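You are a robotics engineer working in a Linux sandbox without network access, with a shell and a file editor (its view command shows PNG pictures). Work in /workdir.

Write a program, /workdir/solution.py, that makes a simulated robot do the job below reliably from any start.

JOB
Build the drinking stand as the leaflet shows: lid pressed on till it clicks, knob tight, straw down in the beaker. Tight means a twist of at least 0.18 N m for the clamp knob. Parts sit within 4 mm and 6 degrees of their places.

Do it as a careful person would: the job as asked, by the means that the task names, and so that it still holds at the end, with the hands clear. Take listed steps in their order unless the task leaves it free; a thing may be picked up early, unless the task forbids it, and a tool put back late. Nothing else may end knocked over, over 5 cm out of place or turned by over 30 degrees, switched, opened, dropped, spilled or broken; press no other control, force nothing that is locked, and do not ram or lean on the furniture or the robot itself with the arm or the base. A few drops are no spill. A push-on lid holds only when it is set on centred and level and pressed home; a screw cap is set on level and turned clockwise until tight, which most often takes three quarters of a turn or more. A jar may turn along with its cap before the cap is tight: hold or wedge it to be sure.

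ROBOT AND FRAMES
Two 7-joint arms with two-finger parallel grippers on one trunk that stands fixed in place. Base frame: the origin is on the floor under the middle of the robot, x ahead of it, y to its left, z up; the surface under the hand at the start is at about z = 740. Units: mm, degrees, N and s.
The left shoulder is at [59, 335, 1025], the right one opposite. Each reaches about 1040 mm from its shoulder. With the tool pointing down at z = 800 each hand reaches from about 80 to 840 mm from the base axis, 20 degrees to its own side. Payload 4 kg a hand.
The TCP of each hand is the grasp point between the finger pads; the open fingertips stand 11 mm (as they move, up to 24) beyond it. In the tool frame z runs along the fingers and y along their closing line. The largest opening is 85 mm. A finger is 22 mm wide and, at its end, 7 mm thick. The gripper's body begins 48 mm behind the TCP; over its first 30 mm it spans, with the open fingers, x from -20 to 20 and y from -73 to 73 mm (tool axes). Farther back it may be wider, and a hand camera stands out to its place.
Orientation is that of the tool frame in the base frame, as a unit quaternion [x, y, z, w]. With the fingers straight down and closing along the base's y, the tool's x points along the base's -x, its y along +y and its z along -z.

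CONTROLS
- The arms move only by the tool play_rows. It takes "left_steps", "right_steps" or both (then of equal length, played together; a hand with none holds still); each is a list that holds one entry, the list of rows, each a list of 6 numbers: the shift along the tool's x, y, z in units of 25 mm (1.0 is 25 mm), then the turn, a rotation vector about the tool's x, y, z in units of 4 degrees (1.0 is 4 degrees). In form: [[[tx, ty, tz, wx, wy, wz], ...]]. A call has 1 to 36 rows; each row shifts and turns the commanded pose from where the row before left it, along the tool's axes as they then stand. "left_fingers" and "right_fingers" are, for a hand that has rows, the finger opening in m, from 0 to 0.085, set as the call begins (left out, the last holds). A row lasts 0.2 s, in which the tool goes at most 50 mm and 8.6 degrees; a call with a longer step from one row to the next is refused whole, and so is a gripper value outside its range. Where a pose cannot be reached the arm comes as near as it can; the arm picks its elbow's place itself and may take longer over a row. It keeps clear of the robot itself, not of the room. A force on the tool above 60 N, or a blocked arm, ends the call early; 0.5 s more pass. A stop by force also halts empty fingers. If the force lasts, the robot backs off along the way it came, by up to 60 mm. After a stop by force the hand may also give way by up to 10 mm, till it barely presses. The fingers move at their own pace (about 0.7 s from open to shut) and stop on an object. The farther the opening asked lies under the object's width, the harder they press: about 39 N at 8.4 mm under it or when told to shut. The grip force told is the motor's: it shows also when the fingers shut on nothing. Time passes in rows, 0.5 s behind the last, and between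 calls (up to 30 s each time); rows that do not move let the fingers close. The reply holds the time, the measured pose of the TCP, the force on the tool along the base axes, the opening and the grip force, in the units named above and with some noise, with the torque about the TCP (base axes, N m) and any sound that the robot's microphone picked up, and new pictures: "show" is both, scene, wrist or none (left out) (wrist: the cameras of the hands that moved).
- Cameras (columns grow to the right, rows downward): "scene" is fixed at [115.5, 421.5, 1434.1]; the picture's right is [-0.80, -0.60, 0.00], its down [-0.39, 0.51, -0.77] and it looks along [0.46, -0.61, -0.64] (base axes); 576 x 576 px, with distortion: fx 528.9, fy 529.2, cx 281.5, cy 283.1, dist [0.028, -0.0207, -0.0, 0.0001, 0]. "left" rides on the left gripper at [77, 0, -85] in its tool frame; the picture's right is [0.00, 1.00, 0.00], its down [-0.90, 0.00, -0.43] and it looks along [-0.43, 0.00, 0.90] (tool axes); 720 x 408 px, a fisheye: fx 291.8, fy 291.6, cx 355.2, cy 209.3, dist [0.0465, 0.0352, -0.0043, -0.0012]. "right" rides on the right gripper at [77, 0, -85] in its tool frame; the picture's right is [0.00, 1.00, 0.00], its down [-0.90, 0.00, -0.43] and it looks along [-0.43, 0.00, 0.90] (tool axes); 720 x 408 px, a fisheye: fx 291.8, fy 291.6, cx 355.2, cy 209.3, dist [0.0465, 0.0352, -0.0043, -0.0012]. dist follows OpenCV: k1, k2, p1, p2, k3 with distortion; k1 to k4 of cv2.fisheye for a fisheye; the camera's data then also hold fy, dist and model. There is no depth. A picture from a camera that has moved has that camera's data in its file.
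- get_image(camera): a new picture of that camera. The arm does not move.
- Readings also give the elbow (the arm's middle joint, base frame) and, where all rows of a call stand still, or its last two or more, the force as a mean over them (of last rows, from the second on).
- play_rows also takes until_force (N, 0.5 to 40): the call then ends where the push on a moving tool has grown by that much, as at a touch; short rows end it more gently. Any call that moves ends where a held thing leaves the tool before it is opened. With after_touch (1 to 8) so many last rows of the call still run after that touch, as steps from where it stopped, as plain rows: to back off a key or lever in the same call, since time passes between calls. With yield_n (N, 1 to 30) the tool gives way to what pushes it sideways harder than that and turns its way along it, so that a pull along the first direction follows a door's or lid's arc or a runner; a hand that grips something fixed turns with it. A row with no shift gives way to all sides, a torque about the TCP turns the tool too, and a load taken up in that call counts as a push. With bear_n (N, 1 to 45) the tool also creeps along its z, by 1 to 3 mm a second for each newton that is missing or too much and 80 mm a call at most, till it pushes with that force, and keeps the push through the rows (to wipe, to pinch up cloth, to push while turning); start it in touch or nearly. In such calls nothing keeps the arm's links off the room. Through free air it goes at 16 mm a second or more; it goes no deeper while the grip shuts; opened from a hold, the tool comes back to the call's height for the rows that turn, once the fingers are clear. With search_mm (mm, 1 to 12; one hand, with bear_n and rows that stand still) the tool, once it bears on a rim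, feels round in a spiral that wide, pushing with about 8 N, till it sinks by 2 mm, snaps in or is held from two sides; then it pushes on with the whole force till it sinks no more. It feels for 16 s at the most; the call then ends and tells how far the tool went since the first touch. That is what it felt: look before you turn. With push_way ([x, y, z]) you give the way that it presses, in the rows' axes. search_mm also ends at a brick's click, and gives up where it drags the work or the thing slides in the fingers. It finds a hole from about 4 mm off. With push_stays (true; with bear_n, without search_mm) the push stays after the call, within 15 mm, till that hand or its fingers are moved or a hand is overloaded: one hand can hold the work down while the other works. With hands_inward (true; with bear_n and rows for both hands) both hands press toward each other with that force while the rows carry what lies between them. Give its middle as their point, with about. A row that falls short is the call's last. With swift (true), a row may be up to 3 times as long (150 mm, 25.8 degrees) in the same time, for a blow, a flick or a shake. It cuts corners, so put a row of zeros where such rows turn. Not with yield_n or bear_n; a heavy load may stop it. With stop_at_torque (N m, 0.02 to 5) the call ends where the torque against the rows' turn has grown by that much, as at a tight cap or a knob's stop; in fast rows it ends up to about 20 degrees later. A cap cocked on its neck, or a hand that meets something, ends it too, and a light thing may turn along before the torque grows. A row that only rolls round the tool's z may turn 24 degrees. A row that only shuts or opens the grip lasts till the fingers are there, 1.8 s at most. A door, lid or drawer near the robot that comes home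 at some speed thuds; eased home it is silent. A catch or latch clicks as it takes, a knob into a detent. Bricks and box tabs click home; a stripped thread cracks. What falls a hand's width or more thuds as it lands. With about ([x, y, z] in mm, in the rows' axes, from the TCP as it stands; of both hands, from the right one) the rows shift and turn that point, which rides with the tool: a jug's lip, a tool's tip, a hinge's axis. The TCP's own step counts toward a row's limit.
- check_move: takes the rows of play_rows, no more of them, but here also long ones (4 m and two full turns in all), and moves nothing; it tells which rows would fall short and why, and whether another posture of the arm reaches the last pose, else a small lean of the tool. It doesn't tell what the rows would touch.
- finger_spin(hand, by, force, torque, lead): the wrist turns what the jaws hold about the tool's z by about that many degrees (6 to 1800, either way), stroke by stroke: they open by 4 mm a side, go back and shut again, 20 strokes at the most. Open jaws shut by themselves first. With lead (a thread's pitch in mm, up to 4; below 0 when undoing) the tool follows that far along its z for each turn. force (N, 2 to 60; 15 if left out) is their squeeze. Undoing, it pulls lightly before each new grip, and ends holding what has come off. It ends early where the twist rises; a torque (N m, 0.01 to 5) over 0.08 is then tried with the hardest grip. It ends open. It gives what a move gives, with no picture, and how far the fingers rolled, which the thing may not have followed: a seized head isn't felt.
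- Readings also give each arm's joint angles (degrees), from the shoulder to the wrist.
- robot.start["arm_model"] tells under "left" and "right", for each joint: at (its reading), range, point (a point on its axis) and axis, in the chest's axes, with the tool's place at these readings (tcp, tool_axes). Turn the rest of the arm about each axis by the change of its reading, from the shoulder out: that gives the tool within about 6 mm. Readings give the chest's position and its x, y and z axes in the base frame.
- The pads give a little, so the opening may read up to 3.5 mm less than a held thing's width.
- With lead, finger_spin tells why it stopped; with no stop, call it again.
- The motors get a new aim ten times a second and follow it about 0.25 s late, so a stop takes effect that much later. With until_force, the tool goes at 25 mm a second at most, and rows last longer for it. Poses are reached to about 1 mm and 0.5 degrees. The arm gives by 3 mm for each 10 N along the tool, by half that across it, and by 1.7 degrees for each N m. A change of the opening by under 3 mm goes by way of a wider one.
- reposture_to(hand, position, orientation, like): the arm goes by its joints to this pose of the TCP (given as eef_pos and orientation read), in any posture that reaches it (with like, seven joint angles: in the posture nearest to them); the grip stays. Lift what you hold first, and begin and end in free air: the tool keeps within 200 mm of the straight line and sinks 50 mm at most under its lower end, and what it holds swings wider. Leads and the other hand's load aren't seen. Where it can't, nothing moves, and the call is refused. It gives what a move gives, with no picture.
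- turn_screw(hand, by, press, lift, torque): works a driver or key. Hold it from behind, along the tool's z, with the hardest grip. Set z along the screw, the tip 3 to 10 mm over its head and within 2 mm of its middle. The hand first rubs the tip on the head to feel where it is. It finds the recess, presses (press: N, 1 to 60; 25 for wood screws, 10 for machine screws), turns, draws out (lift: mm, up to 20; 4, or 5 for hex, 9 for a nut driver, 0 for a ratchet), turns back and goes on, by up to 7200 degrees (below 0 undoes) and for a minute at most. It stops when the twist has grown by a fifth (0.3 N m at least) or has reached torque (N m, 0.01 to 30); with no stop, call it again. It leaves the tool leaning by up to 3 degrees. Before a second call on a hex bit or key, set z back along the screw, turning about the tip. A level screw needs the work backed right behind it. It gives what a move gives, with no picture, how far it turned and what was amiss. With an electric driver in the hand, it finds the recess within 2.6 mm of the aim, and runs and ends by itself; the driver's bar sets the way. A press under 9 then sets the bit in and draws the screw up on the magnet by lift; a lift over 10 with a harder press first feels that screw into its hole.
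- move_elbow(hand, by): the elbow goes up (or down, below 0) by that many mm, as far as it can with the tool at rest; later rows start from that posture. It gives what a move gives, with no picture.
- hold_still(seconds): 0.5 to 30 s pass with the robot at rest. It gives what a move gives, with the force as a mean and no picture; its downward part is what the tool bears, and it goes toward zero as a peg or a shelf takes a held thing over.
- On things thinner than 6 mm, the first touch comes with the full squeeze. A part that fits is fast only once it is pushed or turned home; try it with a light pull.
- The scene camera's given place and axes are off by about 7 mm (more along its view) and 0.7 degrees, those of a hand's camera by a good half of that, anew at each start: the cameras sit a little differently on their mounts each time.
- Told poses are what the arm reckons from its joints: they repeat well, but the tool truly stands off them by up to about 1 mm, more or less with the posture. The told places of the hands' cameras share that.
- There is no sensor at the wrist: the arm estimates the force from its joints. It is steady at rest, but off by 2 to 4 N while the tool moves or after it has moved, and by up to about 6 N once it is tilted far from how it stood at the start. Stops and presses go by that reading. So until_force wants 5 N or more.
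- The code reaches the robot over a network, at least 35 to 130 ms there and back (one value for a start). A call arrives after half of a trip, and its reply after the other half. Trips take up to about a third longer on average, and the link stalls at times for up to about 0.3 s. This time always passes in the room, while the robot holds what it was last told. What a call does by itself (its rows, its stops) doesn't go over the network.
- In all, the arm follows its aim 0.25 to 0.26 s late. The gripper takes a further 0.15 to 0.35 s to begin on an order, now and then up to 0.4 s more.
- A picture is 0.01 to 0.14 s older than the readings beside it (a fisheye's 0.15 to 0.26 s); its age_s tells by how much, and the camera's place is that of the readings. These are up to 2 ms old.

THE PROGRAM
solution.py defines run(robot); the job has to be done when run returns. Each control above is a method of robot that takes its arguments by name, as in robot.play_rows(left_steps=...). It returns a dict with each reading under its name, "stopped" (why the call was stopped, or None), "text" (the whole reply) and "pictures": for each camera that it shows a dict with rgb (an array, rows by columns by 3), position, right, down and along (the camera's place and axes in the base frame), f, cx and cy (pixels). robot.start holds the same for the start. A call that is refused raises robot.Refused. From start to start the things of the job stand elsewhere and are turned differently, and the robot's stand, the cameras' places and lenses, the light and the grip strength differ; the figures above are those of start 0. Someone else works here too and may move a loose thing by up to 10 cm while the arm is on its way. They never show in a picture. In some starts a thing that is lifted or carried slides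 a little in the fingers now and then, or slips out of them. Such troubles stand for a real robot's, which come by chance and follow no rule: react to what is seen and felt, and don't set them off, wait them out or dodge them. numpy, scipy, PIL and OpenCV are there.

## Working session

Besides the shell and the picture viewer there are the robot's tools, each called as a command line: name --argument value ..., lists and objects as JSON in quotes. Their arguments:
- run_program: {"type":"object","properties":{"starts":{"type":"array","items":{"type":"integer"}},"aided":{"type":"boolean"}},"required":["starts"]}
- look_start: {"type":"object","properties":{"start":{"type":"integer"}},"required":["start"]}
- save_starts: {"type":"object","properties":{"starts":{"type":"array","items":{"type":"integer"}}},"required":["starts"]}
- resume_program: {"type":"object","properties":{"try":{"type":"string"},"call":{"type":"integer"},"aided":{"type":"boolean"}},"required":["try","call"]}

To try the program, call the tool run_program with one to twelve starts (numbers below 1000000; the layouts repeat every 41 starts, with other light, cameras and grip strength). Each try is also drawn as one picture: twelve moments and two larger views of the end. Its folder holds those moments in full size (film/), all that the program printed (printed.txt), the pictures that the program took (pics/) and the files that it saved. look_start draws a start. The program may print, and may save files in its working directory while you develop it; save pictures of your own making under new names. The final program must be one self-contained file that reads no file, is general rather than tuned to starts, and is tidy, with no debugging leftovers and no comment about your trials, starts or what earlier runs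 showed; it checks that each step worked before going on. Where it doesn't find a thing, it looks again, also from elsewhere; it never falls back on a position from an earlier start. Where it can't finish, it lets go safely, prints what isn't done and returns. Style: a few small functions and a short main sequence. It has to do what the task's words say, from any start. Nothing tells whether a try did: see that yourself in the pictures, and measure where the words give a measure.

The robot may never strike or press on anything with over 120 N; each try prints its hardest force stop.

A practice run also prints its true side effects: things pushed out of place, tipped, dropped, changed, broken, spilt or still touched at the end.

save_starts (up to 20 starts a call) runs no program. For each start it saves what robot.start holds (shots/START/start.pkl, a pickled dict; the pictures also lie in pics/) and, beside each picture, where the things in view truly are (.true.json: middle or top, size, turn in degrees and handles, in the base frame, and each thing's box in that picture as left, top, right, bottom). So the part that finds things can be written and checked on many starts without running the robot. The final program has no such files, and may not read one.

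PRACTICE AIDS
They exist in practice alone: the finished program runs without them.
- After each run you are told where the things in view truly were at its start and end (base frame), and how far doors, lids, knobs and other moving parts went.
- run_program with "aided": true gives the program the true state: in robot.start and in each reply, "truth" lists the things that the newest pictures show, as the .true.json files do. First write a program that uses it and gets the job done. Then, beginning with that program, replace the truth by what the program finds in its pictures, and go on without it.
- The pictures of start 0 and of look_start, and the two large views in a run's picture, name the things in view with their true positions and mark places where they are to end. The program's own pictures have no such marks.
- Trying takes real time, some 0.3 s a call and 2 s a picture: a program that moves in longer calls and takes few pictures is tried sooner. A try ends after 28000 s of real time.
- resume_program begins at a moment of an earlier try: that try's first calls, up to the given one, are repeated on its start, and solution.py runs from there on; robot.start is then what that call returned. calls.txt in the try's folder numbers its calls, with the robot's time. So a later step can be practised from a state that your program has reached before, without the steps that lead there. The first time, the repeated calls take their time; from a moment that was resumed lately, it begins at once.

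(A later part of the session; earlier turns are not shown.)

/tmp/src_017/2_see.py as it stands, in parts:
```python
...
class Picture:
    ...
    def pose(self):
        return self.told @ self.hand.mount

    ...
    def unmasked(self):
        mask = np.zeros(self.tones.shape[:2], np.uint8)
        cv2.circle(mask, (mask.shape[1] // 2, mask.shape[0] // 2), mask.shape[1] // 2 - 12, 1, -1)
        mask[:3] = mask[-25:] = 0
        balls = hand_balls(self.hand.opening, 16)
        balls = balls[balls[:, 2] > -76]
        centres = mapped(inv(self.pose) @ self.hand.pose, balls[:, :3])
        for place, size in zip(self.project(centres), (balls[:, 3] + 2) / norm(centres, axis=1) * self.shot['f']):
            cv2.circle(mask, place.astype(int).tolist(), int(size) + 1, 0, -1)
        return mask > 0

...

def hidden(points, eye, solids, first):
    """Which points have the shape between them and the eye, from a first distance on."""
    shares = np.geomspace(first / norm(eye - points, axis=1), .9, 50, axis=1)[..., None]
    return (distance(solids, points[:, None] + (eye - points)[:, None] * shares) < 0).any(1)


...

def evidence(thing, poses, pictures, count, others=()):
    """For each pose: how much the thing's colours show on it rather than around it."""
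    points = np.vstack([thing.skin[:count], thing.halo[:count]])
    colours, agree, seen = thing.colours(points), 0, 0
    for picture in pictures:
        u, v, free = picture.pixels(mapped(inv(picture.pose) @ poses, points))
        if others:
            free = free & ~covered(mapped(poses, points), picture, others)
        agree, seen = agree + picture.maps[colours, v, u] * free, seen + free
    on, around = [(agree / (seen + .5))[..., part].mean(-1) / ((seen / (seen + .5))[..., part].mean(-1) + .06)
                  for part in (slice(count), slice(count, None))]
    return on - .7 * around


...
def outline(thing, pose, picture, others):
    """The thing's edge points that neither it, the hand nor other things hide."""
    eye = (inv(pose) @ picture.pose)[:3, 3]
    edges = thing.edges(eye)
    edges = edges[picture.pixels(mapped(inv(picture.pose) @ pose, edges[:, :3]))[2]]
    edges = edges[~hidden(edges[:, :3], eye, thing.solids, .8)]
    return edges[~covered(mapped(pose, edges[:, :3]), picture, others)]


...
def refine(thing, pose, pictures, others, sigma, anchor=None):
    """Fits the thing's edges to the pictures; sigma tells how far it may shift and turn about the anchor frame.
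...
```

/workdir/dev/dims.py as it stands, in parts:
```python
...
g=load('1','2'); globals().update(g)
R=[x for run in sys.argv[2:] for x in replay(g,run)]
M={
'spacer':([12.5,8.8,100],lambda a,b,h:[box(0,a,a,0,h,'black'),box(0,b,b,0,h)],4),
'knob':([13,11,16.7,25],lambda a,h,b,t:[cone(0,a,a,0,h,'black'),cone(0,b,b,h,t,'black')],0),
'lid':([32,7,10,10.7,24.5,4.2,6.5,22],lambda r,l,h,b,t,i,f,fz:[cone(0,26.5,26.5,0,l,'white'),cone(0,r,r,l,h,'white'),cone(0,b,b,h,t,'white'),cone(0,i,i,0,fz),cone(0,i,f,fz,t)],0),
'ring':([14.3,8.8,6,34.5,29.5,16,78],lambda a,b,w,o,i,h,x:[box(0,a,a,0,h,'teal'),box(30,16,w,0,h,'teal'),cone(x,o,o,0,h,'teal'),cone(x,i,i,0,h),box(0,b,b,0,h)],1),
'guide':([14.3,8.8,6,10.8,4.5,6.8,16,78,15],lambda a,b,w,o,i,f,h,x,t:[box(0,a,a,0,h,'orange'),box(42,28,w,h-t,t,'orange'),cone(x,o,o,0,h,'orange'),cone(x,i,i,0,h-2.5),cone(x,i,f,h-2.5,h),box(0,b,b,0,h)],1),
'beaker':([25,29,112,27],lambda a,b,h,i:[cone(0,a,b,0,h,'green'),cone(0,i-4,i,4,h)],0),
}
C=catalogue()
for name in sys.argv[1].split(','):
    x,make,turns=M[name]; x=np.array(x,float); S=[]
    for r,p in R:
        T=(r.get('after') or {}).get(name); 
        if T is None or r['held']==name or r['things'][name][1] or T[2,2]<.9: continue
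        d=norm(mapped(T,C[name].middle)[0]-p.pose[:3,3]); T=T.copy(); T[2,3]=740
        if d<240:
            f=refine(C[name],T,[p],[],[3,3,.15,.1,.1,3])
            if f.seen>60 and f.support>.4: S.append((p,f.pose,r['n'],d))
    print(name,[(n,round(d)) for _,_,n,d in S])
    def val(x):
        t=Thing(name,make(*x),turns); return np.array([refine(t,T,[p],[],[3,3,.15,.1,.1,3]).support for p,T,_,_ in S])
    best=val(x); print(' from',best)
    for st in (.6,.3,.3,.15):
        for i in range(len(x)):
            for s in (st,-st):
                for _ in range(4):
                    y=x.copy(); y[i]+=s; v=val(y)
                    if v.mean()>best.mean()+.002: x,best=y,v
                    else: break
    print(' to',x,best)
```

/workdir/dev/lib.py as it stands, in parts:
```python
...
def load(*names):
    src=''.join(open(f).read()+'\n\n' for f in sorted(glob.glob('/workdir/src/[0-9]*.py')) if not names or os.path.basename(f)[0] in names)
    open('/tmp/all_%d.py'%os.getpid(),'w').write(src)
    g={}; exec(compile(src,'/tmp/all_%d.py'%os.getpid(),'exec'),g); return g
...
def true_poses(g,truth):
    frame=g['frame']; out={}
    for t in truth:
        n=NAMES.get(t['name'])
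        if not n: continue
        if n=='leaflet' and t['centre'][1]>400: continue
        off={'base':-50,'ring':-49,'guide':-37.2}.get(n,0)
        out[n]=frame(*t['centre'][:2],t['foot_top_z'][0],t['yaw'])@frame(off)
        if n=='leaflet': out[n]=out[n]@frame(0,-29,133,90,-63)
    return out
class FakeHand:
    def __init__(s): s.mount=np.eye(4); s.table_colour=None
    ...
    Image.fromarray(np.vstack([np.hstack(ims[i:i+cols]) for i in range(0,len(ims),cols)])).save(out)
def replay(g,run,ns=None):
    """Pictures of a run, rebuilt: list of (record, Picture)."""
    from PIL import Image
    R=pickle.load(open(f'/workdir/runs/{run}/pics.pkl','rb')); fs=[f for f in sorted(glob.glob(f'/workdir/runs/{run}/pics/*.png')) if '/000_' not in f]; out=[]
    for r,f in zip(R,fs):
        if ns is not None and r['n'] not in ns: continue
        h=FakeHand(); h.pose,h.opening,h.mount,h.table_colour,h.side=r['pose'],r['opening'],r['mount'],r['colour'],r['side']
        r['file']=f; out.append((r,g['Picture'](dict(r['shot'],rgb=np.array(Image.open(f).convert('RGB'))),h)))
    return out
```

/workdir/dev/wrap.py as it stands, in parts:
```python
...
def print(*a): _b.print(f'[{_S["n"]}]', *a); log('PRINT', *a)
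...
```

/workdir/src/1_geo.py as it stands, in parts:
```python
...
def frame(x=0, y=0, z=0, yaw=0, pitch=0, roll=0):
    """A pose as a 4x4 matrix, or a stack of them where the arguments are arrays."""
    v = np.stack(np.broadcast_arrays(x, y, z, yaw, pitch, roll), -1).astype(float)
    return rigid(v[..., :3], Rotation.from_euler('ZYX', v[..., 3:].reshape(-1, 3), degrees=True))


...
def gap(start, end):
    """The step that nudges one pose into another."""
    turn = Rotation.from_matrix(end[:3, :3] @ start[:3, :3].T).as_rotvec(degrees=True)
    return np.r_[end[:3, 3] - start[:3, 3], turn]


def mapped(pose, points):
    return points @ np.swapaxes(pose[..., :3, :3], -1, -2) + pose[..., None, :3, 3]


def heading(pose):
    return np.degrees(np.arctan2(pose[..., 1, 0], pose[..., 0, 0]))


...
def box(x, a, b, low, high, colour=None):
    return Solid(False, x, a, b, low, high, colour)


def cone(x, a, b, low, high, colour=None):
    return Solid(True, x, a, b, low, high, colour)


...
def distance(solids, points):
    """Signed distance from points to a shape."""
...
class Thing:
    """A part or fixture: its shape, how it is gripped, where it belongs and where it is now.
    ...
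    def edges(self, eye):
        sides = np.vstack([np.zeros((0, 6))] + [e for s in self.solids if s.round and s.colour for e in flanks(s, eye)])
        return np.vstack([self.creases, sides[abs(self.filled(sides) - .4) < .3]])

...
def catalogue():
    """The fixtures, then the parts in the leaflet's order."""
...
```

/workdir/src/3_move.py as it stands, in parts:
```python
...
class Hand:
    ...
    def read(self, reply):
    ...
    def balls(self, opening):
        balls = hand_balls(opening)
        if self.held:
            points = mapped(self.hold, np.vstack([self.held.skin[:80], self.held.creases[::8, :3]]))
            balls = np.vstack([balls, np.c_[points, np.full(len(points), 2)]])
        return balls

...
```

View /workdir/runs/018_start1/film.png

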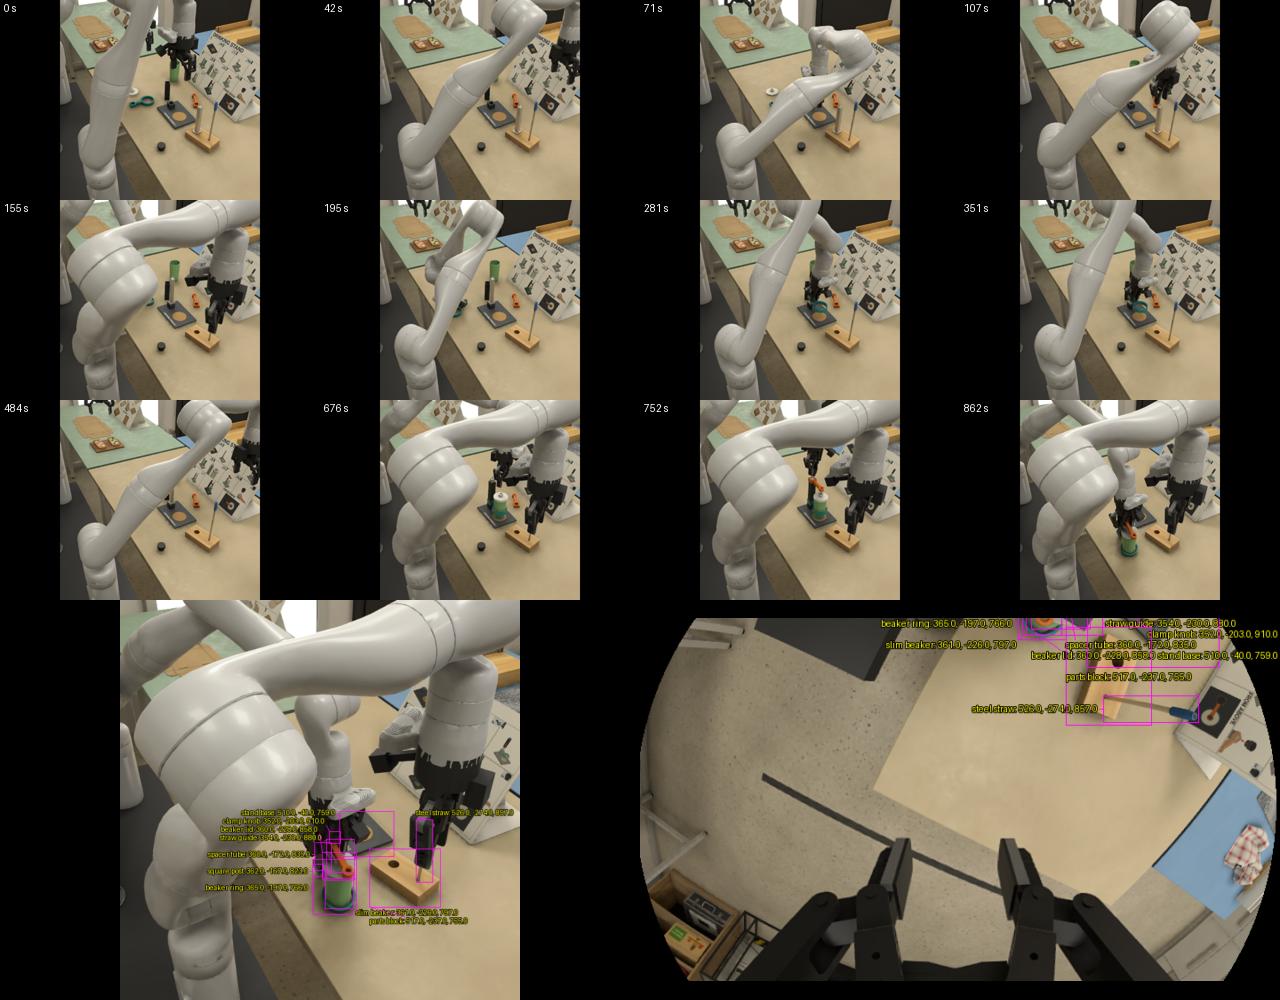

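```bash
cd /workdir; dev/L 018_start1 425 505 " at |see base|see post" 150 | tail -32; python3 dev/show.py 018_start0 367,374,385 5 315,160,395,330 3
```

```text
[453] play_rows left [509.1 10.5 954.6] op 33.5 F [-0.4, 1.0, -2.6] TOUCH []
[453] lower knob 8.8
[456] see knob held 1.16/0.52 1.17/0.52 0.99/0.40 0.79/0.23 1.15/0.51 n52 ERR [ 0.1 0.1 -0. ] slid 0.2
[458] play_rows left [508.5 10.6 954.7] op 33.5 F [1.8, 1.4, -1.6] TOUCH []
[458] lower knob 8.9
[461] see knob held 1.17/0.54 1.17/0.54 0.72/0.17 n51 ERR [-0.7 0.2 0.1] tilt1 slid 0.2
[463] play_rows left [509.2 11.4 954.6] op 33.5 F [1.3, -0.5, -0.8] TOUCH []
[463] lower knob 8.8
[466] see knob held 1.15/0.52 1.15/0.52 0.79/0.22 n52 ERR [-0.4 -0.1 -0.3] slid 0.1
[468] play_rows left [510.3 12.8 954.8] op 33.5 F [0.6, 0.7, -0.7] TOUCH []
[468] lower knob 9.1
[471] see knob held 1.15/0.54 1.15/0.55 0.78/0.24 n50 ERR [ 0.3 -0.3 -0.2] tilt1 slid 0.3
[473] play_rows left [509.7 13.4 954.8] op 33.5 F [-0.3, -1.8, -1.6] TOUCH []
[473] lower knob 9.1
[476] see knob held 1.11/0.49 1.11/0.50 0.72/0.16 1.00/0.40 1.15/0.51 n51 ERR [-0.7 -0.4 0.4] tilt1 slid 0.3
[478] play_rows left [510.5 15.3 954.7] op 33.5 F [0.6, -1.6, -2.1] TOUCH []
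[478] lower knob 9.0
[481] see knob held 1.08/0.50 1.08/0.50 0.71/0.19 1.11/0.51 0.82/0.20 n51 ERR [-0.8 -0.5 0. ] tilt2 slid 0.1
[483] play_rows left [511.7 14.7 958.2] op 33.5 F [0.8, 1.1, 1.6] TOUCH []
[483] lower knob 12.6
[486] see knob held 1.10/0.53 1.14/0.56 0.96/0.33 0.88/0.26 n52 ERR [-0.7 -0.1 0.6] tilt2 slid 0.1
[489] see knob held 1.12/0.51 1.14/0.53 0.96/0.37 1.14/0.53 n51 ERR [-0.8 0.2 -0.4] tilt1 slid 0.3
[491] play_rows left [511.8 10.7 954.5] op 33.5 F [-0.9, 0.5, 1.1] TOUCH []
[491] lower knob 8.9
[494] see knob held 1.12/0.51 1.13/0.52 0.77/0.24 0.74/0.14 n52 ERR [0.1 0.2 0.2] tilt1 slid 0.2
[497] see knob held 1.13/0.49 1.19/0.56 0.76/0.18 0.91/0.27 n51 ERR [-0.6 0.3 -0.3] slid 0.1
[499] play_rows left [507.7 9.2 954.2] op 33.5 F [1.1, 1.3, -0.5] TOUCH []
[499] lower knob 8.6
[502] see knob held 1.13/0.51 1.14/0.51 0.77/0.21 1.11/0.48 1.13/0.50 n51 ERR [-0.2 0.6 -0.7] slid 0.4
[504] play_rows left [504.9 10.9 954.2] op 33.5 F [2.1, 1.7, -2.8] TOUCH []
[504] lower knob 8.6
[505] PRINT Trouble: the knob does not go in.
```

View /tmp/m.png

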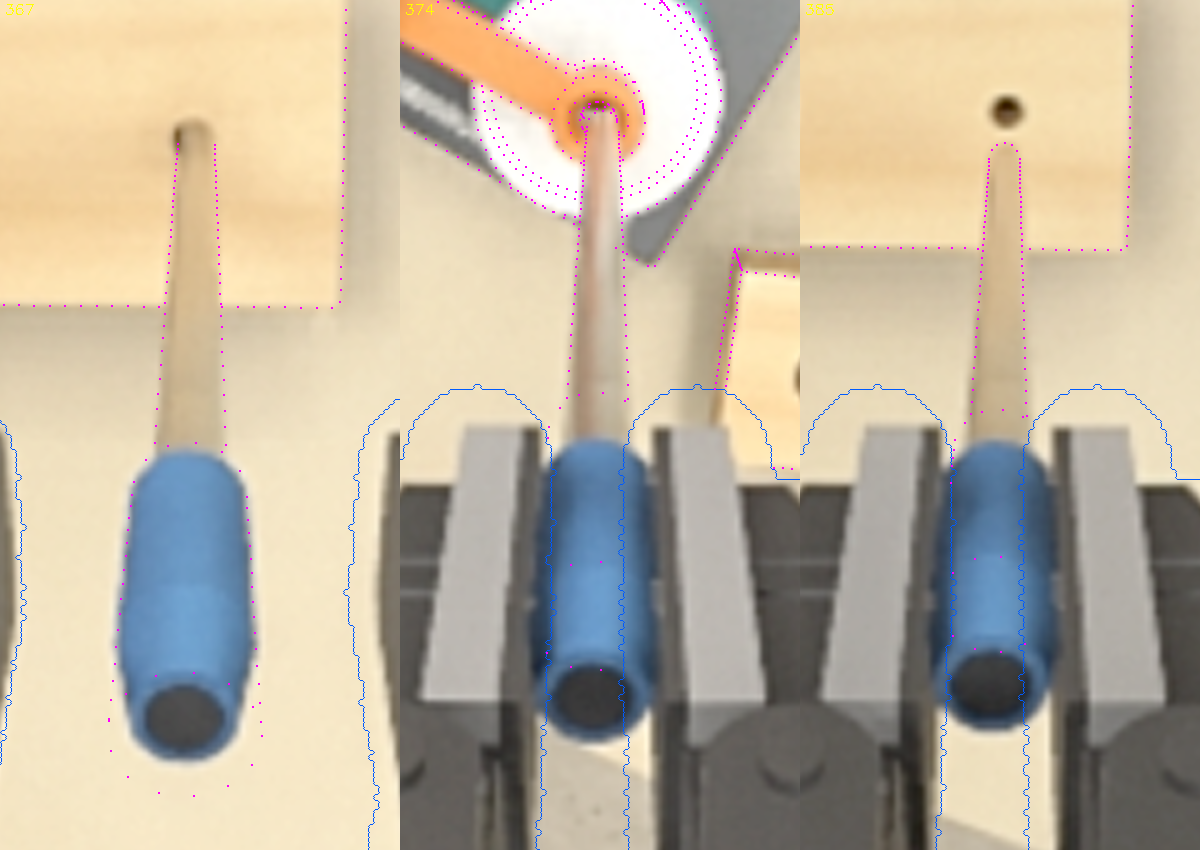

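```bash
cd /workdir; cat > dev/slides.py <<'E'
import sys; sys.path.insert(0,'/workdir/dev')
from lib import *
np.set_printoptions(precision=1)
for run in sys.argv[1:]:
    R=pickle.load(open(f'/workdir/runs/{run}/pics.pkl','rb')); ref=None
    for a,b in zip(R,R[1:]):
        n=b['held']
        if not n or n not in b['truth']: continue
        loc=lambda r:(np.linalg.inv(r['pose'])@[*r['truth'][n]['centre'],1])[:3]
        if a['held']!=n: ref=loc(a) if n in a['truth'] else loc(b); last=ref
        if np.linalg.norm(loc(b)-last)>2.6:
            print(run,b['n'],n,'true shift in tool',loc(b)-ref,'gravity',-b['pose'][2,:3],'tilt',b['truth'][n]['tilt']); last=loc(b)
E
python3 dev/slides.py 018_start{0,1,2,4}; python3 - <<'E'
import sys; sys.path.insert(0,'/workdir/dev')
from lib import *
g=load('1'); gap=g['gap']
for run in ('018_start0','018_start1','018_start2'):
    R=pickle.load(open(f'/workdir/runs/{run}/res.pkl','rb')); K={}
    for n,side,before,goal,after,r,uf,held in R:
        d=np.linalg.norm(gap(before,goal)[:3]); e=gap(goal,after)
        k='touch' if r else 'guard' if uf else 'still' if d<1e-6 else 'tiny' if d<5 else 'short' if d<80 else 'long'
        K.setdefault(k,[]).append(e)
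        if run[-1]=='2' and 100<n<150 and held: print('   ',n,k,'cmd',gap(before,goal)[:3],'err',e)
    for k,v in K.items(): print(run,k,len(v),'rms',np.sqrt(np.mean(np.square(v),0)))
E
```

```text
018_start0 385 straw true shift in tool [-4.1  2.   0.1] gravity [-0.2  0.   1. ] tilt 2
018_start1 126 ring true shift in tool [ 1.8  0.2 11.2] gravity [0.5 0.  0.9] tilt 16
018_start2 444 straw true shift in tool [-3.8  1.2 -1. ] gravity [-0.3  0.   1. ] tilt 4
018_start2 454 straw true shift in tool [-6.8  1.8 -1.3] gravity [-0.2  0.   1. ] tilt 3
018_start2 478 straw true shift in tool [-9.   0.3 -2. ] gravity [-0.2  0.   1. ] tilt 3
018_start4 1253 knob true shift in tool [-0.9  2.5 -1.2] gravity [0. 0. 1.] tilt 1
018_start0 long 46 rms [0.63 0.62 0.82 0.19 0.23 0.13]
018_start0 short 53 rms [0.47 0.45 0.66 0.14 0.15 0.09]
018_start0 tiny 80 rms [0.42 0.42 0.43 0.21 0.17 0.14]
018_start0 guard 29 rms [0.6  0.33 0.44 0.11 0.17 0.15]
018_start0 still 17 rms [0.4  0.12 0.28 0.03 0.02 0.03]
018_start0 touch 21 rms [ 0.48  0.66 15.94  0.3   0.25  0.13]
018_start1 long 60 rms [0.82 0.74 0.66 0.2  0.21 0.18]
018_start1 tiny 67 rms [0.47 0.41 0.59 0.2  0.22 0.17]
018_start1 guard 10 rms [0.45 0.44 0.42 0.2  0.19 0.2 ]
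018_start1 still 18 rms [0.15 0.28 0.27 0.04 0.06 0.13]
018_start1 short 37 rms [0.49 0.49 1.65 0.16 0.24 0.11]
018_start1 touch 45 rms [ 0.47  0.56 50.34  0.2   0.13  0.1 ]
    104 long cmd [  1.24 -80.33   1.15] err [-0.14  0.23  0.75 -0.11 -0.09 -0.03]
    107 tiny cmd [-0.7   1.09 -0.12] err [-0.1  -0.49  0.32 -0.04  0.01  0.24]
    108 touch cmd [   0.      0.   -162.35] err [ 0.6   1.6  89.55  1.24 -0.06  0.1 ]
    109 touch cmd [  0.     0.   -88.71] err [ 1.3   2.   84.41  2.18 -0.5   0.04]
    110 short cmd [-1.9 -3.6 77.1] err [-0.1  -0.2  -0.8  -0.18  0.25 -0.32]
    114 long cmd [-0.31 80.28  0.12] err [ 1.01 -0.48  0.28  0.22 -0.08  0.16]
    117 tiny cmd [-0.68  3.12 -0.42] err [-0.32  0.48 -0.08 -0.21 -0.22 -0.21]
    118 touch cmd [   0.      0.   -161.78] err [ -0.6   -0.2  139.88   0.41  -0.14   0.22]
    119 short cmd [ 0.6  0.2 21.9] err [ 0.3  -0.1  -0.3  -0.35  0.44 -0.39]
    123 long cmd [  1.52 -85.16   0.28] err [ 0.08 -0.04 -0.88  0.07 -0.07  0.25]
    127 long cmd [-0.93 82.79  0.02] err [ 0.73  0.61  0.48  0.06 -0.41 -0.06]
    131 long cmd [  0.12 -83.42  -0.19] err [-0.32 -0.28 -0.71 -0.12  0.18 -0.42]
    134 tiny cmd [-0.06  2.28  0.51] err [ 0.16  0.72  0.19  0.33 -0.02  0.32]
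    135 touch cmd [   0.      0.   -161.96] err [ 0.2  -0.7  88.26  0.77 -0.06  0.1 ]
    136 touch cmd [  0.     0.   -87.75] err [ 0.5   1.   85.25  1.47 -0.14  0.12]
    137 short cmd [-0.7 -0.3 76.2] err [-1.1   0.5  -0.2  -0.34 -0.37 -0.15]
    141 short cmd [ 1.29 78.02  0.54] err [0.61 0.38 0.06 0.2  0.16 0.19]
    144 tiny cmd [-1.16  3.47  0.19] err [ 0.46 -0.37  1.01 -0.41  0.02 -0.  ]
    145 touch cmd [   0.      0.   -162.75] err [  0.4    0.   139.85   0.35  -0.04   0.16]
    146 short cmd [-0.4  0.  22.9] err [-0.4   0.1  -0.4   0.    0.08 -0.31]
018_start2 long 96 rms [0.67 0.65 0.77 0.22 0.2  0.2 ]
018_start2 tiny 55 rms [0.38 0.46 0.41 0.18 0.17 0.18]
018_start2 short 48 rms [0.54 0.49 0.6  0.16 0.16 0.13]
018_start2 guard 15 rms [0.61 0.4  0.46 0.17 0.14 0.16]
018_start2 still 17 rms [0.37 0.43 0.35 0.1  0.07 0.11]
018_start2 touch 30 rms [ 0.68  0.76 94.37  0.65  0.17  0.09]
```

```bash
cd /workdir; dev/L 018_start1 80 205 " at |see base|play_rows|reposture" 150 | head -60
```

```text
[81] seated post True 1.09/0.69 n164 ERR [ 1.1 -1.5 -0.6] yaw 0.7 rel [ 1.1 0.2 -0.1 -0. -0. -0.3]
[85] PLAN ring left cost 51 onto None take [385.5 116.7 767.3 176. -0.1 -0. ] put [380.4 86.6 767.7 29. 0. 0. ]
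[89] see ring 1.44/0.71 1.44/0.71 n338 ERR [ 0.5 0.1 -0.3] yaw 0.2 
[93] see ring 1.36/0.69 1.35/0.69 n332 ERR [ 0.3 -0.2 -0.1] yaw 0.3 
[100] see ring held 1.30/0.66 1.31/0.67 1.31/0.67 n224 ERR [ 0.1 1. -0. ] yaw -0.4 slid 0.8
[102] lower ring 0.1
[106] see ring 1.46/0.73 1.45/0.73 n338 ERR [-0.3 1. 0.1] yaw 0.4 
[110] PLAN ring right cost 34 onto post take [374.2 82.9 767.9 29.4 -30. -0. ] put [ 510.9 -28.4 810.8 -270.3 -29.9 -0. ]
[114] see ring 1.54/0.82 1.54/0.82 n328 ERR [ 1.4 0.6 -0.1] yaw 0.2 
[118] see ring 1.38/0.74 1.38/0.74 n298 ERR [ 1.5 0.9 -0.3] yaw 0.2 
[126] see ring held 0.19/0.11 0.27/0.17 1.30/0.67 n210 ERR [ 0.5 0. -0.5] yaw -0.4 tilt16 slid 30.0
[126] see post 1.26/0.83 n110 ERR [ 0.8 0.9 -0.7] yaw 0.2 
[130] see ring held 1.38/0.73 1.37/0.72 1.38/0.72 n228 ERR [ 0.1 -0. -0.5] yaw -0.1 tilt1 slid 0.2
[130] see post 1.09/0.76 n102 ERR [ 0.8 0.5 -0.9] yaw 0.1 
[133] lower ring 16.1
[136] see ring held 1.38/0.73 1.39/0.73 1.38/0.73 n228 ERR [ 0.5 0.9 -0.4] yaw 0.1 tilt1 slid 0.2
[136] see post 1.12/0.77 n103 ERR [ 0.9 0.9 -1.1] yaw -1.2 
[139] lower ring 16.1
[142] see ring held 1.38/0.73 1.38/0.73 1.38/0.73 n228 ERR [ 0.5 0.5 -0.4] yaw -0.6 tilt1 slid 0.3
[142] see post 1.11/0.77 n105 ERR [ 1.1 0.8 -1.3] yaw -0.9 
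[144] lower ring 131.9
[147] see ring held 1.37/0.73 1.37/0.73 1.37/0.73 n227 ERR [ 0.4 0.8 -1.1] yaw -0.3 slid 0.8
[147] see post 1.04/0.75 n103 ERR [ 0.8 1. -1.4] yaw -0.9 
[150] lower ring 16.7
[153] see ring held 1.36/0.71 1.36/0.72 1.37/0.73 n229 ERR [ 0.2 0.6 -0.3] yaw -0.5 slid 0.3
[153] see post 1.07/0.78 n102 ERR [ 1. 1.1 -1.6] yaw -0.9 
[156] lower ring 16.9
[159] see ring held 1.37/0.72 1.37/0.72 1.38/0.73 n229 ERR [-0.2 0.6 -1.1] yaw -0.3 tilt1 slid 0.2
[159] see post 1.05/0.74 n103 ERR [ 1. 1. -1.7] yaw -0.9 
[162] lower ring 17.0
[165] see ring held 1.39/0.74 1.39/0.74 1.39/0.74 n227 ERR [ 0.2 0.5 -0.6] yaw 0.2 tilt1 slid 0.2
[165] see post 1.07/0.73 n102 ERR [ 0.5 1. -1.8] yaw 0.0 
[168] lower ring 17.1
[171] see ring held 1.40/0.75 1.40/0.75 1.40/0.75 n228 ERR [ 0.4 0.8 -1.2] yaw -0.0 tilt1 slid 0.3
[171] see post 1.15/0.78 n106 ERR [ 0.5 1.3 -1.9] yaw -0.4 
[174] lower ring 17.0
[177] see ring held 1.38/0.73 1.38/0.74 1.38/0.74 n228 ERR [-0.4 0.5 -0.5] yaw -0.2 tilt1 slid 0.2
[177] see post 1.03/0.72 n105 ERR [ 1. 1.2 -2. ] yaw -0.3 
[179] lower ring 132.6
[182] see ring held 1.39/0.74 1.38/0.73 1.39/0.74 n228 ERR [-0.3 -0. -0.8] yaw -0.1 tilt1 slid 0.2
[182] see post 1.11/0.80 n104 ERR [ 1. 1.2 -2. ] yaw -0.5 
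[184] lower ring 132.7
[187] see ring held 1.38/0.73 1.38/0.73 1.38/0.74 n228 ERR [-0.2 0.8 -1.1] yaw -0.5 tilt1 slid 0.3
[187] see post 1.11/0.78 n104 ERR [ 1. 1.2 -2. ] yaw -0.4 
[189] lower ring 132.7
[192] see ring held 1.38/0.73 1.38/0.73 1.38/0.74 n229 ERR [ 0.6 0.2 -0.5] yaw -0.4 tilt1 slid 0.3
[192] see post 1.05/0.73 n103 ERR [ 1.2 1.3 -2.1] yaw -0.5 
[195] lower ring 17.3
[198] see ring held 1.38/0.73 1.38/0.73 1.38/0.73 n228 ERR [ 0.1 0.3 -0.6] yaw 0.2 tilt1 slid 0.5
[198] see post 0.98/0.70 n102 ERR [ 1.1 1.4 -2.2] yaw -0.5 
[201] lower ring 18.0
[202] PRINT Trouble: the ring does not go in.
```

```bash
cd /workdir; dev/L 018_start2 84 150 "reposture|play_rows" 140 | head -44;  dev/L 018_start2 205 224 "reposture|play_rows" 140; python3 dev/show.py 018_start2 102,106,113,116 1 - 2
```

```text
[87] PLAN ring right cost 36 onto post take [ 351.9 53.4 769.9 -201.2 -30. 0. ] put [ 509.6 -129.4 813.5 -270.4 -29.9 0. ]
[90] at right [ 382. 43. 826. -201. -30. -0.] J [ 18. 54. -30. 79. -3. 66. -60.] tw -81
[91] see ring 1.36/0.66 1.36/0.66 n329 ERR [ 0.6 -1.3 -0.6] yaw -0.1 
[94] at right [ 353. 52. 769. -201. -30. -0.] J [ 20. 58. -30. 84. -2. 57. -60.] tw -85
[95] see ring 1.22/0.58 1.23/0.59 n304 ERR [ 0.6 -1.4 -0.5] yaw -0.1 
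[101] at right [ 511. -129. 966. -270. -30. -0.] J [ -9. 28. -22. 96. -24. 55. -87.] tw -128
[102] see ring held 1.09/0.55 1.08/0.54 0.62/0.13 0.82/0.26 n214 ERR [ 0.4 -2.3 -0.1] yaw -0.2 slid 0.6
[102] see post 0.00/0.00 n0 ERR [ 0.4 -157.2 -0.6] yaw -0.7 
[102] see base 0.81/0.41 0.57/0.23 0.99/0.60 0.49/0.11 0.52/0.17 n132 ERR [ 0.4 -57.4 -0.9] yaw 179.7 
[105] at right [ 511. -209. 968. -91. -30. 0.] J [ 7. 44. -46. 78. 48. 96. 33.] tw 32
[106] see ring held 1.17/0.57 1.17/0.58 1.18/0.58 n212 ERR [-0.3 -0.4 -0.8] yaw -0.0 slid 1.5
[106] see post 0.03/0.04 n94 ERR [ 0.4 -157.2 -0.6] yaw -0.7 
[106] see base 0.61/0.31 0.32/0.09 0.47/0.19 0.44/0.12 0.52/0.22 n150 ERR [ 0.4 -57.4 -0.9] yaw 179.7 
[109] lower ring 75.0
[111] at right [ 510. -209. 966. -91. -30. -0.] J [ 8. 43. -44. 78. 47. 96. 34.] tw 32
[112] see ring held 1.17/0.57 1.17/0.57 1.09/0.49 n212 ERR [-0. -0.1 -0.2] yaw 0.4 slid 0.5
[112] see post 0.00/0.00 n0 ERR [-0.4 -0.4 -0.6] yaw -0.4 
[112] see base 0.63/0.33 0.44/0.20 0.53/0.14 1.18/0.76 0.59/0.18 n151 ERR [-0.2 -0.2 -1. ] yaw -0.0 
[115] at right [ 511. -129. 967. -270. -30. -0.] J [ -8. 28. -20. 95. -25. 56. -86.] tw -128
[116] see ring held 1.09/0.55 1.09/0.55 0.65/0.13 0.78/0.23 n211 ERR [-0.2 -1.8 0.4] yaw 0.0 slid 1.8
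[116] see post 0.85/0.40 n92 ERR [ 0.2 0.8 -0.6] yaw -0.4 
[116] see base 0.74/0.39 0.58/0.25 0.68/0.24 0.85/0.49 0.52/0.12 n141 ERR [-0.2 -0.2 -1. ] yaw -0.0 
[118] lower ring 132.2
[120] at right [ 510. -125. 966. -271. -29. 0.] J [ -7. 28. -19. 96. -25. 55. -88.] tw -130
[121] see ring held 1.09/0.55 1.09/0.55 0.62/0.11 0.81/0.25 n213 ERR [ 0.2 -2. -0.2] yaw 0.1 slid 0.5
[121] see post 0.00/0.00 n0 ERR [ -0.3 -158.4 -0.6] yaw -0.7 
[121] see base 0.73/0.37 0.59/0.25 0.51/0.11 0.89/0.54 0.59/0.08 n144 ERR [ 0.3 -57.4 -1. ] yaw 179.6 
[124] at right [ 512. -210. 966. -91. -30. -0.] J [ 6. 44. -46. 78. 48. 96. 33.] tw 33
[125] see ring held 1.16/0.57 1.17/0.57 1.15/0.56 n216 ERR [ 0.2 0.6 -0. ] yaw 0.4 slid 1.6
[125] see post 0.00/0.00 n0 ERR [-0.2 0.7 -0.6] yaw -0.3 
[125] see base 0.63/0.33 0.52/0.23 0.45/0.14 1.21/0.78 0.53/0.15 n153 ERR [-0.5 -0.2 -1. ] yaw 0.0 
[128] at right [ 512. -127. 967. -270. -30. -1.] J [-11. 28. -25. 96. -22. 54. -88.] tw -128
[129] see ring held 1.08/0.54 1.08/0.54 0.65/0.10 0.76/0.21 n213 ERR [-0.4 -2. 0.1] yaw -0.3 slid 1.9
[129] see post 0.00/0.00 n0 ERR [ -0.5 -158.2 -0.6] yaw -0.8 
[129] see base 0.74/0.39 0.55/0.23 0.72/0.26 0.43/0.10 0.89/0.52 n141 ERR [ 0.2 -57.3 -1.1] yaw 179.5 
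[132] at right [ 511. -211. 966. -91. -30. -1.] J [ 5. 46. -50. 78. 50. 99. 31.] tw 33
[133] see ring held 1.17/0.57 1.17/0.57 1.08/0.48 n215 ERR [ 0.5 -0.1 0.4] yaw -0.4 slid 1.9
[133] see post 0.01/0.01 n94 ERR [ -0.5 -158.2 -0.6] yaw -0.8 
[133] see base 0.60/0.32 0.50/0.24 0.34/0.10 0.40/0.26 0.54/0.15 n150 ERR [ 0.2 -57.3 -1.1] yaw 179.5 
[136] lower ring 76.3
[138] at right [ 510. -208. 967. -91. -30. 0.] J [ 5. 45. -51. 78. 50. 98. 30.] tw 32
[139] see ring held 1.16/0.56 1.16/0.56 1.10/0.51 n212 ERR [-0.3 0.5 -0.7] yaw 0.3 slid 0.3
[139] see post 0.00/0.00 n0 ERR [-0.1 0.3 -0.6] yaw -0.4 
[139] see base 0.77/0.45 0.46/0.30 1.11/0.67 0.49/0.16 0.44/0.14 n115 ERR [-0.4 -0.5 -1.1] yaw 0.0 
[206] at right [ 513. -214. 968. -90. -29. -1.] J [ 8. 42. -42. 78. 45. 95. 35.] tw 34
[207] see ring held 1.17/0.57 1.17/0.56 0.90/0.30 n216 ERR [-0.1 -0. -0.1] yaw 0.3 slid 1.8
[207] see post 0.00/0.00 n0 ERR [ 0.2 2. -0.8] yaw -0.0 
[207] see base 0.62/0.33 0.31/0.09 1.14/0.71 0.45/0.13 0.60/0.24 n151 ERR [-0.5 -0.8 -1.4] yaw 0.1 
[210] at right [ 513. -126. 966. -269. -29. -1.] J [ -7. 28. -19. 95. -24. 55. -86.] tw -127
[211] see ring held 1.09/0.53 1.10/0.55 0.79/0.23 0.71/0.19 n213 ERR [ 0.5 -1.5 -0.6] yaw 0.4 slid 1.9
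[211] see post 0.94/0.57 n71 ERR [ 0.4 1.3 -0.8] yaw -0.2 
[211] see base 0.85/0.51 0.47/0.23 0.61/0.08 0.43/0.10 0.99/0.64 n108 ERR [ 0.5 -1.2 -1.5] yaw -0.0 
[213] lower ring 132.1
[215] at right [ 512. -127. 966. -270. -30. -0.] J [ -6. 28. -19. 95. -25. 55. -86.] tw -128
[216] see ring held 1.10/0.55 1.10/0.55 0.67/0.10 0.86/0.31 n214 ERR [ 0.1 -2.2 -0.2] yaw -0.2 tilt1 slid 0.2
[216] see post 0.83/0.50 n71 ERR [ 0.5 1.5 -0.8] yaw -0.2 
[216] see base 0.86/0.50 0.52/0.21 0.58/0.08 0.47/0.10 0.56/0.17 n108 ERR [ 0.6 -1.2 -1.5] yaw -0.0 
[218] lower ring 1.0
[221] at right [ 509. -161. 870. -271. -29. -0.] J [-10. 36. -18. 103. -28. 42. -75.] tw -128
[222] see base 1.14/0.68 0.43/0.08 n235 ERR [-0.2 -1. -1.7] yaw 0.2 
[222] seated ring False 0.98/0.31 n298 ERR [-0.7 -0.7 0.3] yaw 0.0 tilt3 rel [-0.3 0.6 -0.1 0.2 -0.1 -0.2]
[222] PRINT Trouble: the ring is not in its place.
```

View /tmp/m.png

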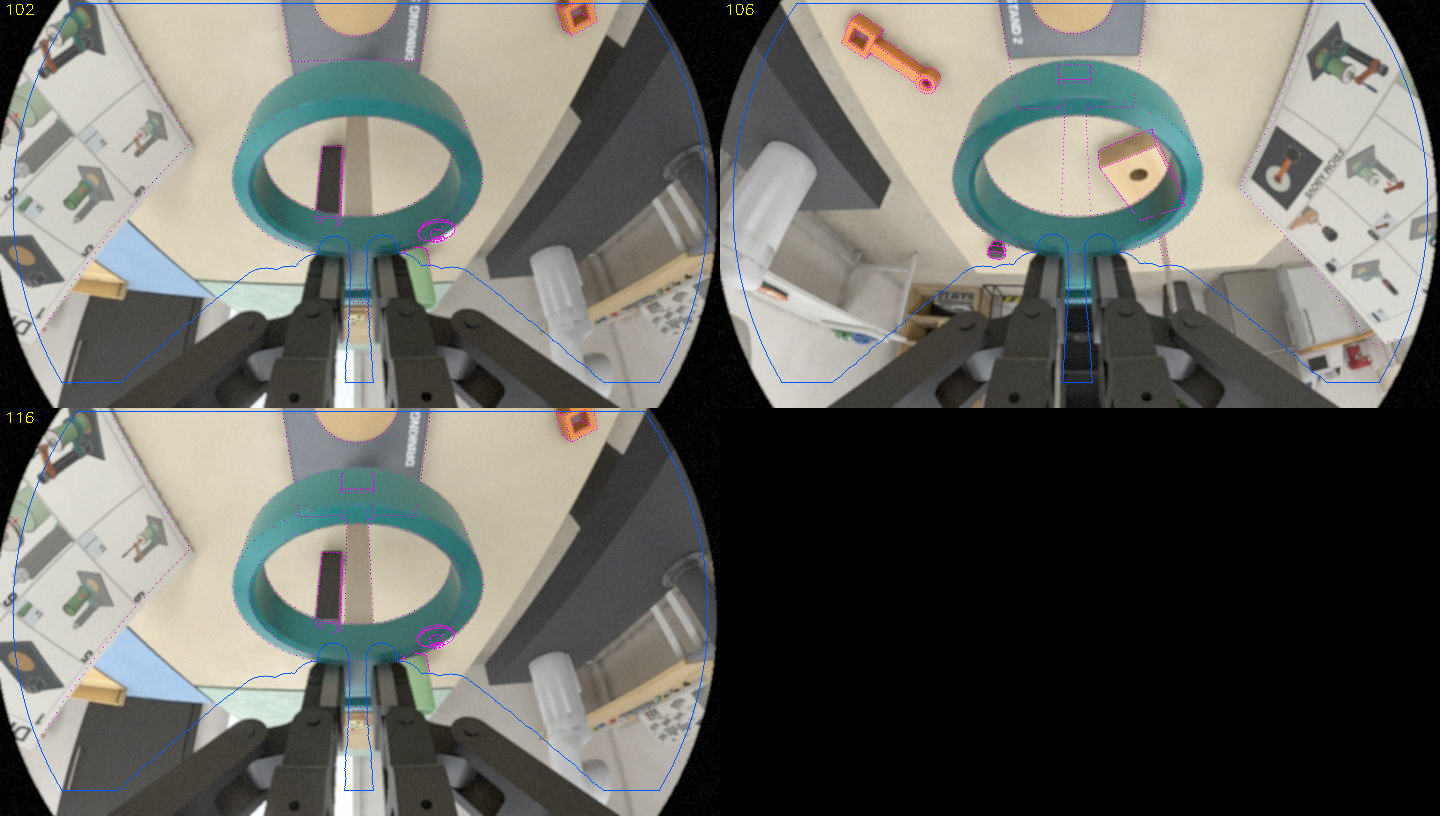

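```bash
cd /workdir; cat > dev/ed.py <<'E'
def sub(f,a,b):
    f='/workdir/'+f; s=open(f).read(); assert s.count(a)==1,(f,a,s.count(a)); open(f,'w').write(s.replace(a,b))
def swap(f,start,end,new):
    f='/workdir/'+f; s=open(f).read(); a=s.index(start); b=s.index(end,a+1) if end else len(s); open(f,'w').write(s[:a]+new+s[b:])
E
python3 - <<'E'
import sys; sys.path.insert(0,'/workdir/dev')
from ed import *
f='src/2_see.py'
swap(f,'def hidden','def evidence','''def hidden(points, eye, thing, first):
    """Which points have the thing between them and the eye, from a first distance on; all in the thing's frame."""
    length = norm(eye - points, axis=1)
    sights = (eye - points) / length[:, None]
    nearest = ((thing.middle - points) * sights).sum(1)
    half = np.sqrt(np.maximum(thing.radius ** 2 - ((thing.middle - points) ** 2).sum(1) + nearest ** 2, 0))
    start, end = np.maximum(nearest - half, first), np.minimum(nearest + half, length)
    result = start < end
    steps = start[result, None] + (end - start)[result, None] * np.linspace(0, 1, 60) ** 1.3
    result[result] = (distance(thing.solids, points[result, None] + sights[result, None] * steps[..., None]) < 0).any(1)
    return result


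def covered(points, picture, others):
    """Which points in the base frame other things hide from the camera."""
    result = np.zeros(len(points), bool)
    for other in others:
        result |= hidden(mapped(inv(other.pose), points), (inv(other.pose) @ picture.pose)[:3, 3], other, 1.5)
    return result


''')
sub(f,"hidden(edges[:, :3], eye, thing.solids, .8)","hidden(edges[:, :3], eye, thing, .8)")
sub(f,"(balls[:, 3] + 2) / norm","(balls[:, 3] + 1) / norm")
f='dev/dims.py'
sub(f,"'beaker':","""'base':([50,85,60,9.5,14,38,78,33,12,9],lambda x,a,b,h,s,t,dx,r,dh,i:[box(x,a,b,0,h,'slate'),box(0,s,s,h,t,'slate'),cone(dx,r,r,h,dh,'wood'),box(0,i,i,13,t)],1),
'post':([8,162,14,31,3,173],lambda a,h,c,ch,s,t:[box(0,a,a,0,h,'steel'),box(0,c,c,25,ch,'steel'),cone(0,s,s,h,t,'steel')],4),
'block':([65,35,30],lambda a,b,h:[box(0,a,b,0,h,'wood')],2),
'straw':([3.5,185,5.4,207,4.2,224,2.9],lambda r,l,b,m,t,h,i:[cone(0,r,r,0,l,'steel'),cone(0,b,b,l,m,'blue'),cone(0,b,t,m,h,'blue'),cone(0,i,i,h-8,h)],0),
'beaker':""")
swap(f,"C=catalogue()",None,'''C=catalogue()
for name in sys.argv[1].split(','):
    x,make,turns=M[name]; x=np.array(x,float); S=[]; sg=[3,3,.01,.01,.01,3] if name!='straw' else [1,1,.01,2,2,1]
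    for r,p in R:
        A=r.get('after') or {}; T=A.get(name); car=r['things'][name][1]
        if T is None or r['held'] or T[2,2]<.9 or (car=='base' and name not in('post','straw','knob','lid')) or (car=='base' and name=='knob'): continue
        d=norm(mapped(T,C[name].middle)[0]-p.pose[:3,3]); T=T.copy(); T[2,3]=740+(C[name].seat[2,3] if car=='base' else {'post':5,'straw':4}[name] if car else 0)
        if name!='straw': T=frame(*T[:3,3],heading(T))
        O=[]
        for n,t in catalogue().items() if 0 else C.items():
            if n!=name and A.get(n) is not None:
                import copy; t=copy.copy(t); t.pose=A[n]
                if norm(t.pose[:2,3]-T[:2,3])<150: O.append(t)
        if d<(330 if name in('base','block') else 235):
            f=refine(Thing(name,make(*x),turns),T,[p],O,sg)
            if f.seen>50 and f.support>.4: S.append((p,f.pose,O,d))
    S=S[::max(1,len(S)//14)]
    def val(x):
        t=Thing(name,make(*x),turns); return np.array([refine(t,T,[p],O,sg).support for p,T,O,_ in S])
    best=val(x); print(name,len(S),'from',x,round(best.mean(),3))
    for st in (.6,.3,.15):
        for i in range(len(x)):
            for s in (st,-st):
                for _ in range(4):
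                    y=x.copy(); y[i]+=s; v=val(y)
                    if v.mean()>best.mean()+.002: x,best=y,v
                    else: break
    print('   to',x,round(best.mean(),3),flush=True)
''')
sub(f,"R=[x for run in sys.argv[2:] for x in replay(g,run)]","R=[x for run in sys.argv[2:] for x in replay(g,run,{r['n'] for r in pickle.load(open(f'/workdir/runs/{run}/pics.pkl','rb')) if 'after' in r and not r['held'] and r['n']<500})]")
sub(f,"[12.5,8.8,100]","[11.9,8.2,100.4]"); sub(f,"[13,11,16.7,25]","[12,12.5,16.6,24.5]"); sub(f,"[14.3,8.8,6,34.5,29.5,16,78]","[14.1,8.2,6,34.2,29.8,16,77.7]")
sub(f,"[14.3,8.8,6,10.8,4.5,6.8,16,78,15]","[14.2,8.2,6,10.5,4.2,6.8,16,78,15]"); sub(f,"[25,29,112,27]","[24.8,29.1,112,26.9]")
E
R="017_start3 018_start0 018_start1 018_start2 018_start4"; (timeout 550 python3 dev/dims.py base,post,block,knob,lid $R > /tmp/d1 2>&1 &) ; timeout 550 python3 dev/dims.py straw,spacer,ring,guide,beaker $R; sleep 20; cat /tmp/d1
```

```text
bash:  3716 Killed                     timeout 550 python3 dev/dims.py straw,spacer,ring,guide,beaker $R
```

```bash
cd /workdir; pkill -f dims.py; python3 - <<'E'
import sys; sys.path.insert(0,'/workdir/dev')
from ed import *
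sub('dev/lib.py',"def replay(g,run,ns=None):","def replay(g,run,ns=None,maps=True):")
sub('dev/lib.py',"h)))\n    return out","h)))\n        if not maps: out[-1][1].maps=np.broadcast_to(np.float32(0),out[-1][1].maps.shape)\n    return out")
sub('dev/dims.py',"r['n']<500})]","r['n']<500},False)]")
E
R="017_start3 018_start0 018_start1 018_start2 018_start4"; export OMP_NUM_THREADS=1; (timeout 550 python3 dev/dims.py base,post,block,knob,lid $R > /tmp/d1 2>&1 &) ; time timeout 550 python3 dev/dims.py straw,spacer,ring,guide,beaker $R; sleep 10; cat /tmp/d1
```

```text
straw 6 from [  3.5 185.    5.4 207.    4.2 224.    2.9] 0.751
   to [  3.5 186.8   5.4 207.    4.2 222.8   2.6] 0.777
spacer 13 from [ 11.9   8.2 100.4] 0.74
   to [ 12.05   8.2  100.1 ] 0.762
ring 17 from [14.1  8.2  6.  34.2 29.8 16.  77.7] 0.709
   to [14.1   8.05  6.   34.05 29.8  15.85 77.7 ] 0.727
guide 11 from [14.2  8.2  6.  10.5  4.2  6.8 16.  78.  15. ] 0.742
   to [14.2   8.2   6.   10.8   4.2   6.8  16.   77.85 15.  ] 0.755
beaker 13 from [ 24.8  29.1 112.   26.9] 0.717
   to [ 24.8  29.1 111.7  26.9] 0.735
base 15 from [50.  85.  60.   9.5 14.  38.  78.  33.  12.   9. ] 0.649
   to [50.45 84.4  59.4   9.5  14.   38.   78.   32.7  12.    9.  ] 0.714
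post 15 from [  8. 162.  14.  31.   3. 173.] 0.65
   to [  7.85 161.1   14.    30.4    2.7  172.1 ] 0.713
block 22 from [65. 35. 30.] 0.747
   to [65.   35.   29.55] 0.765
knob 12 from [12.  12.5 16.6 24.5] 0.631
   to [12.  12.5 16.6 24.5] 0.631
real	0m39.380s
user	0m36.787s
sys	0m1.596s
```

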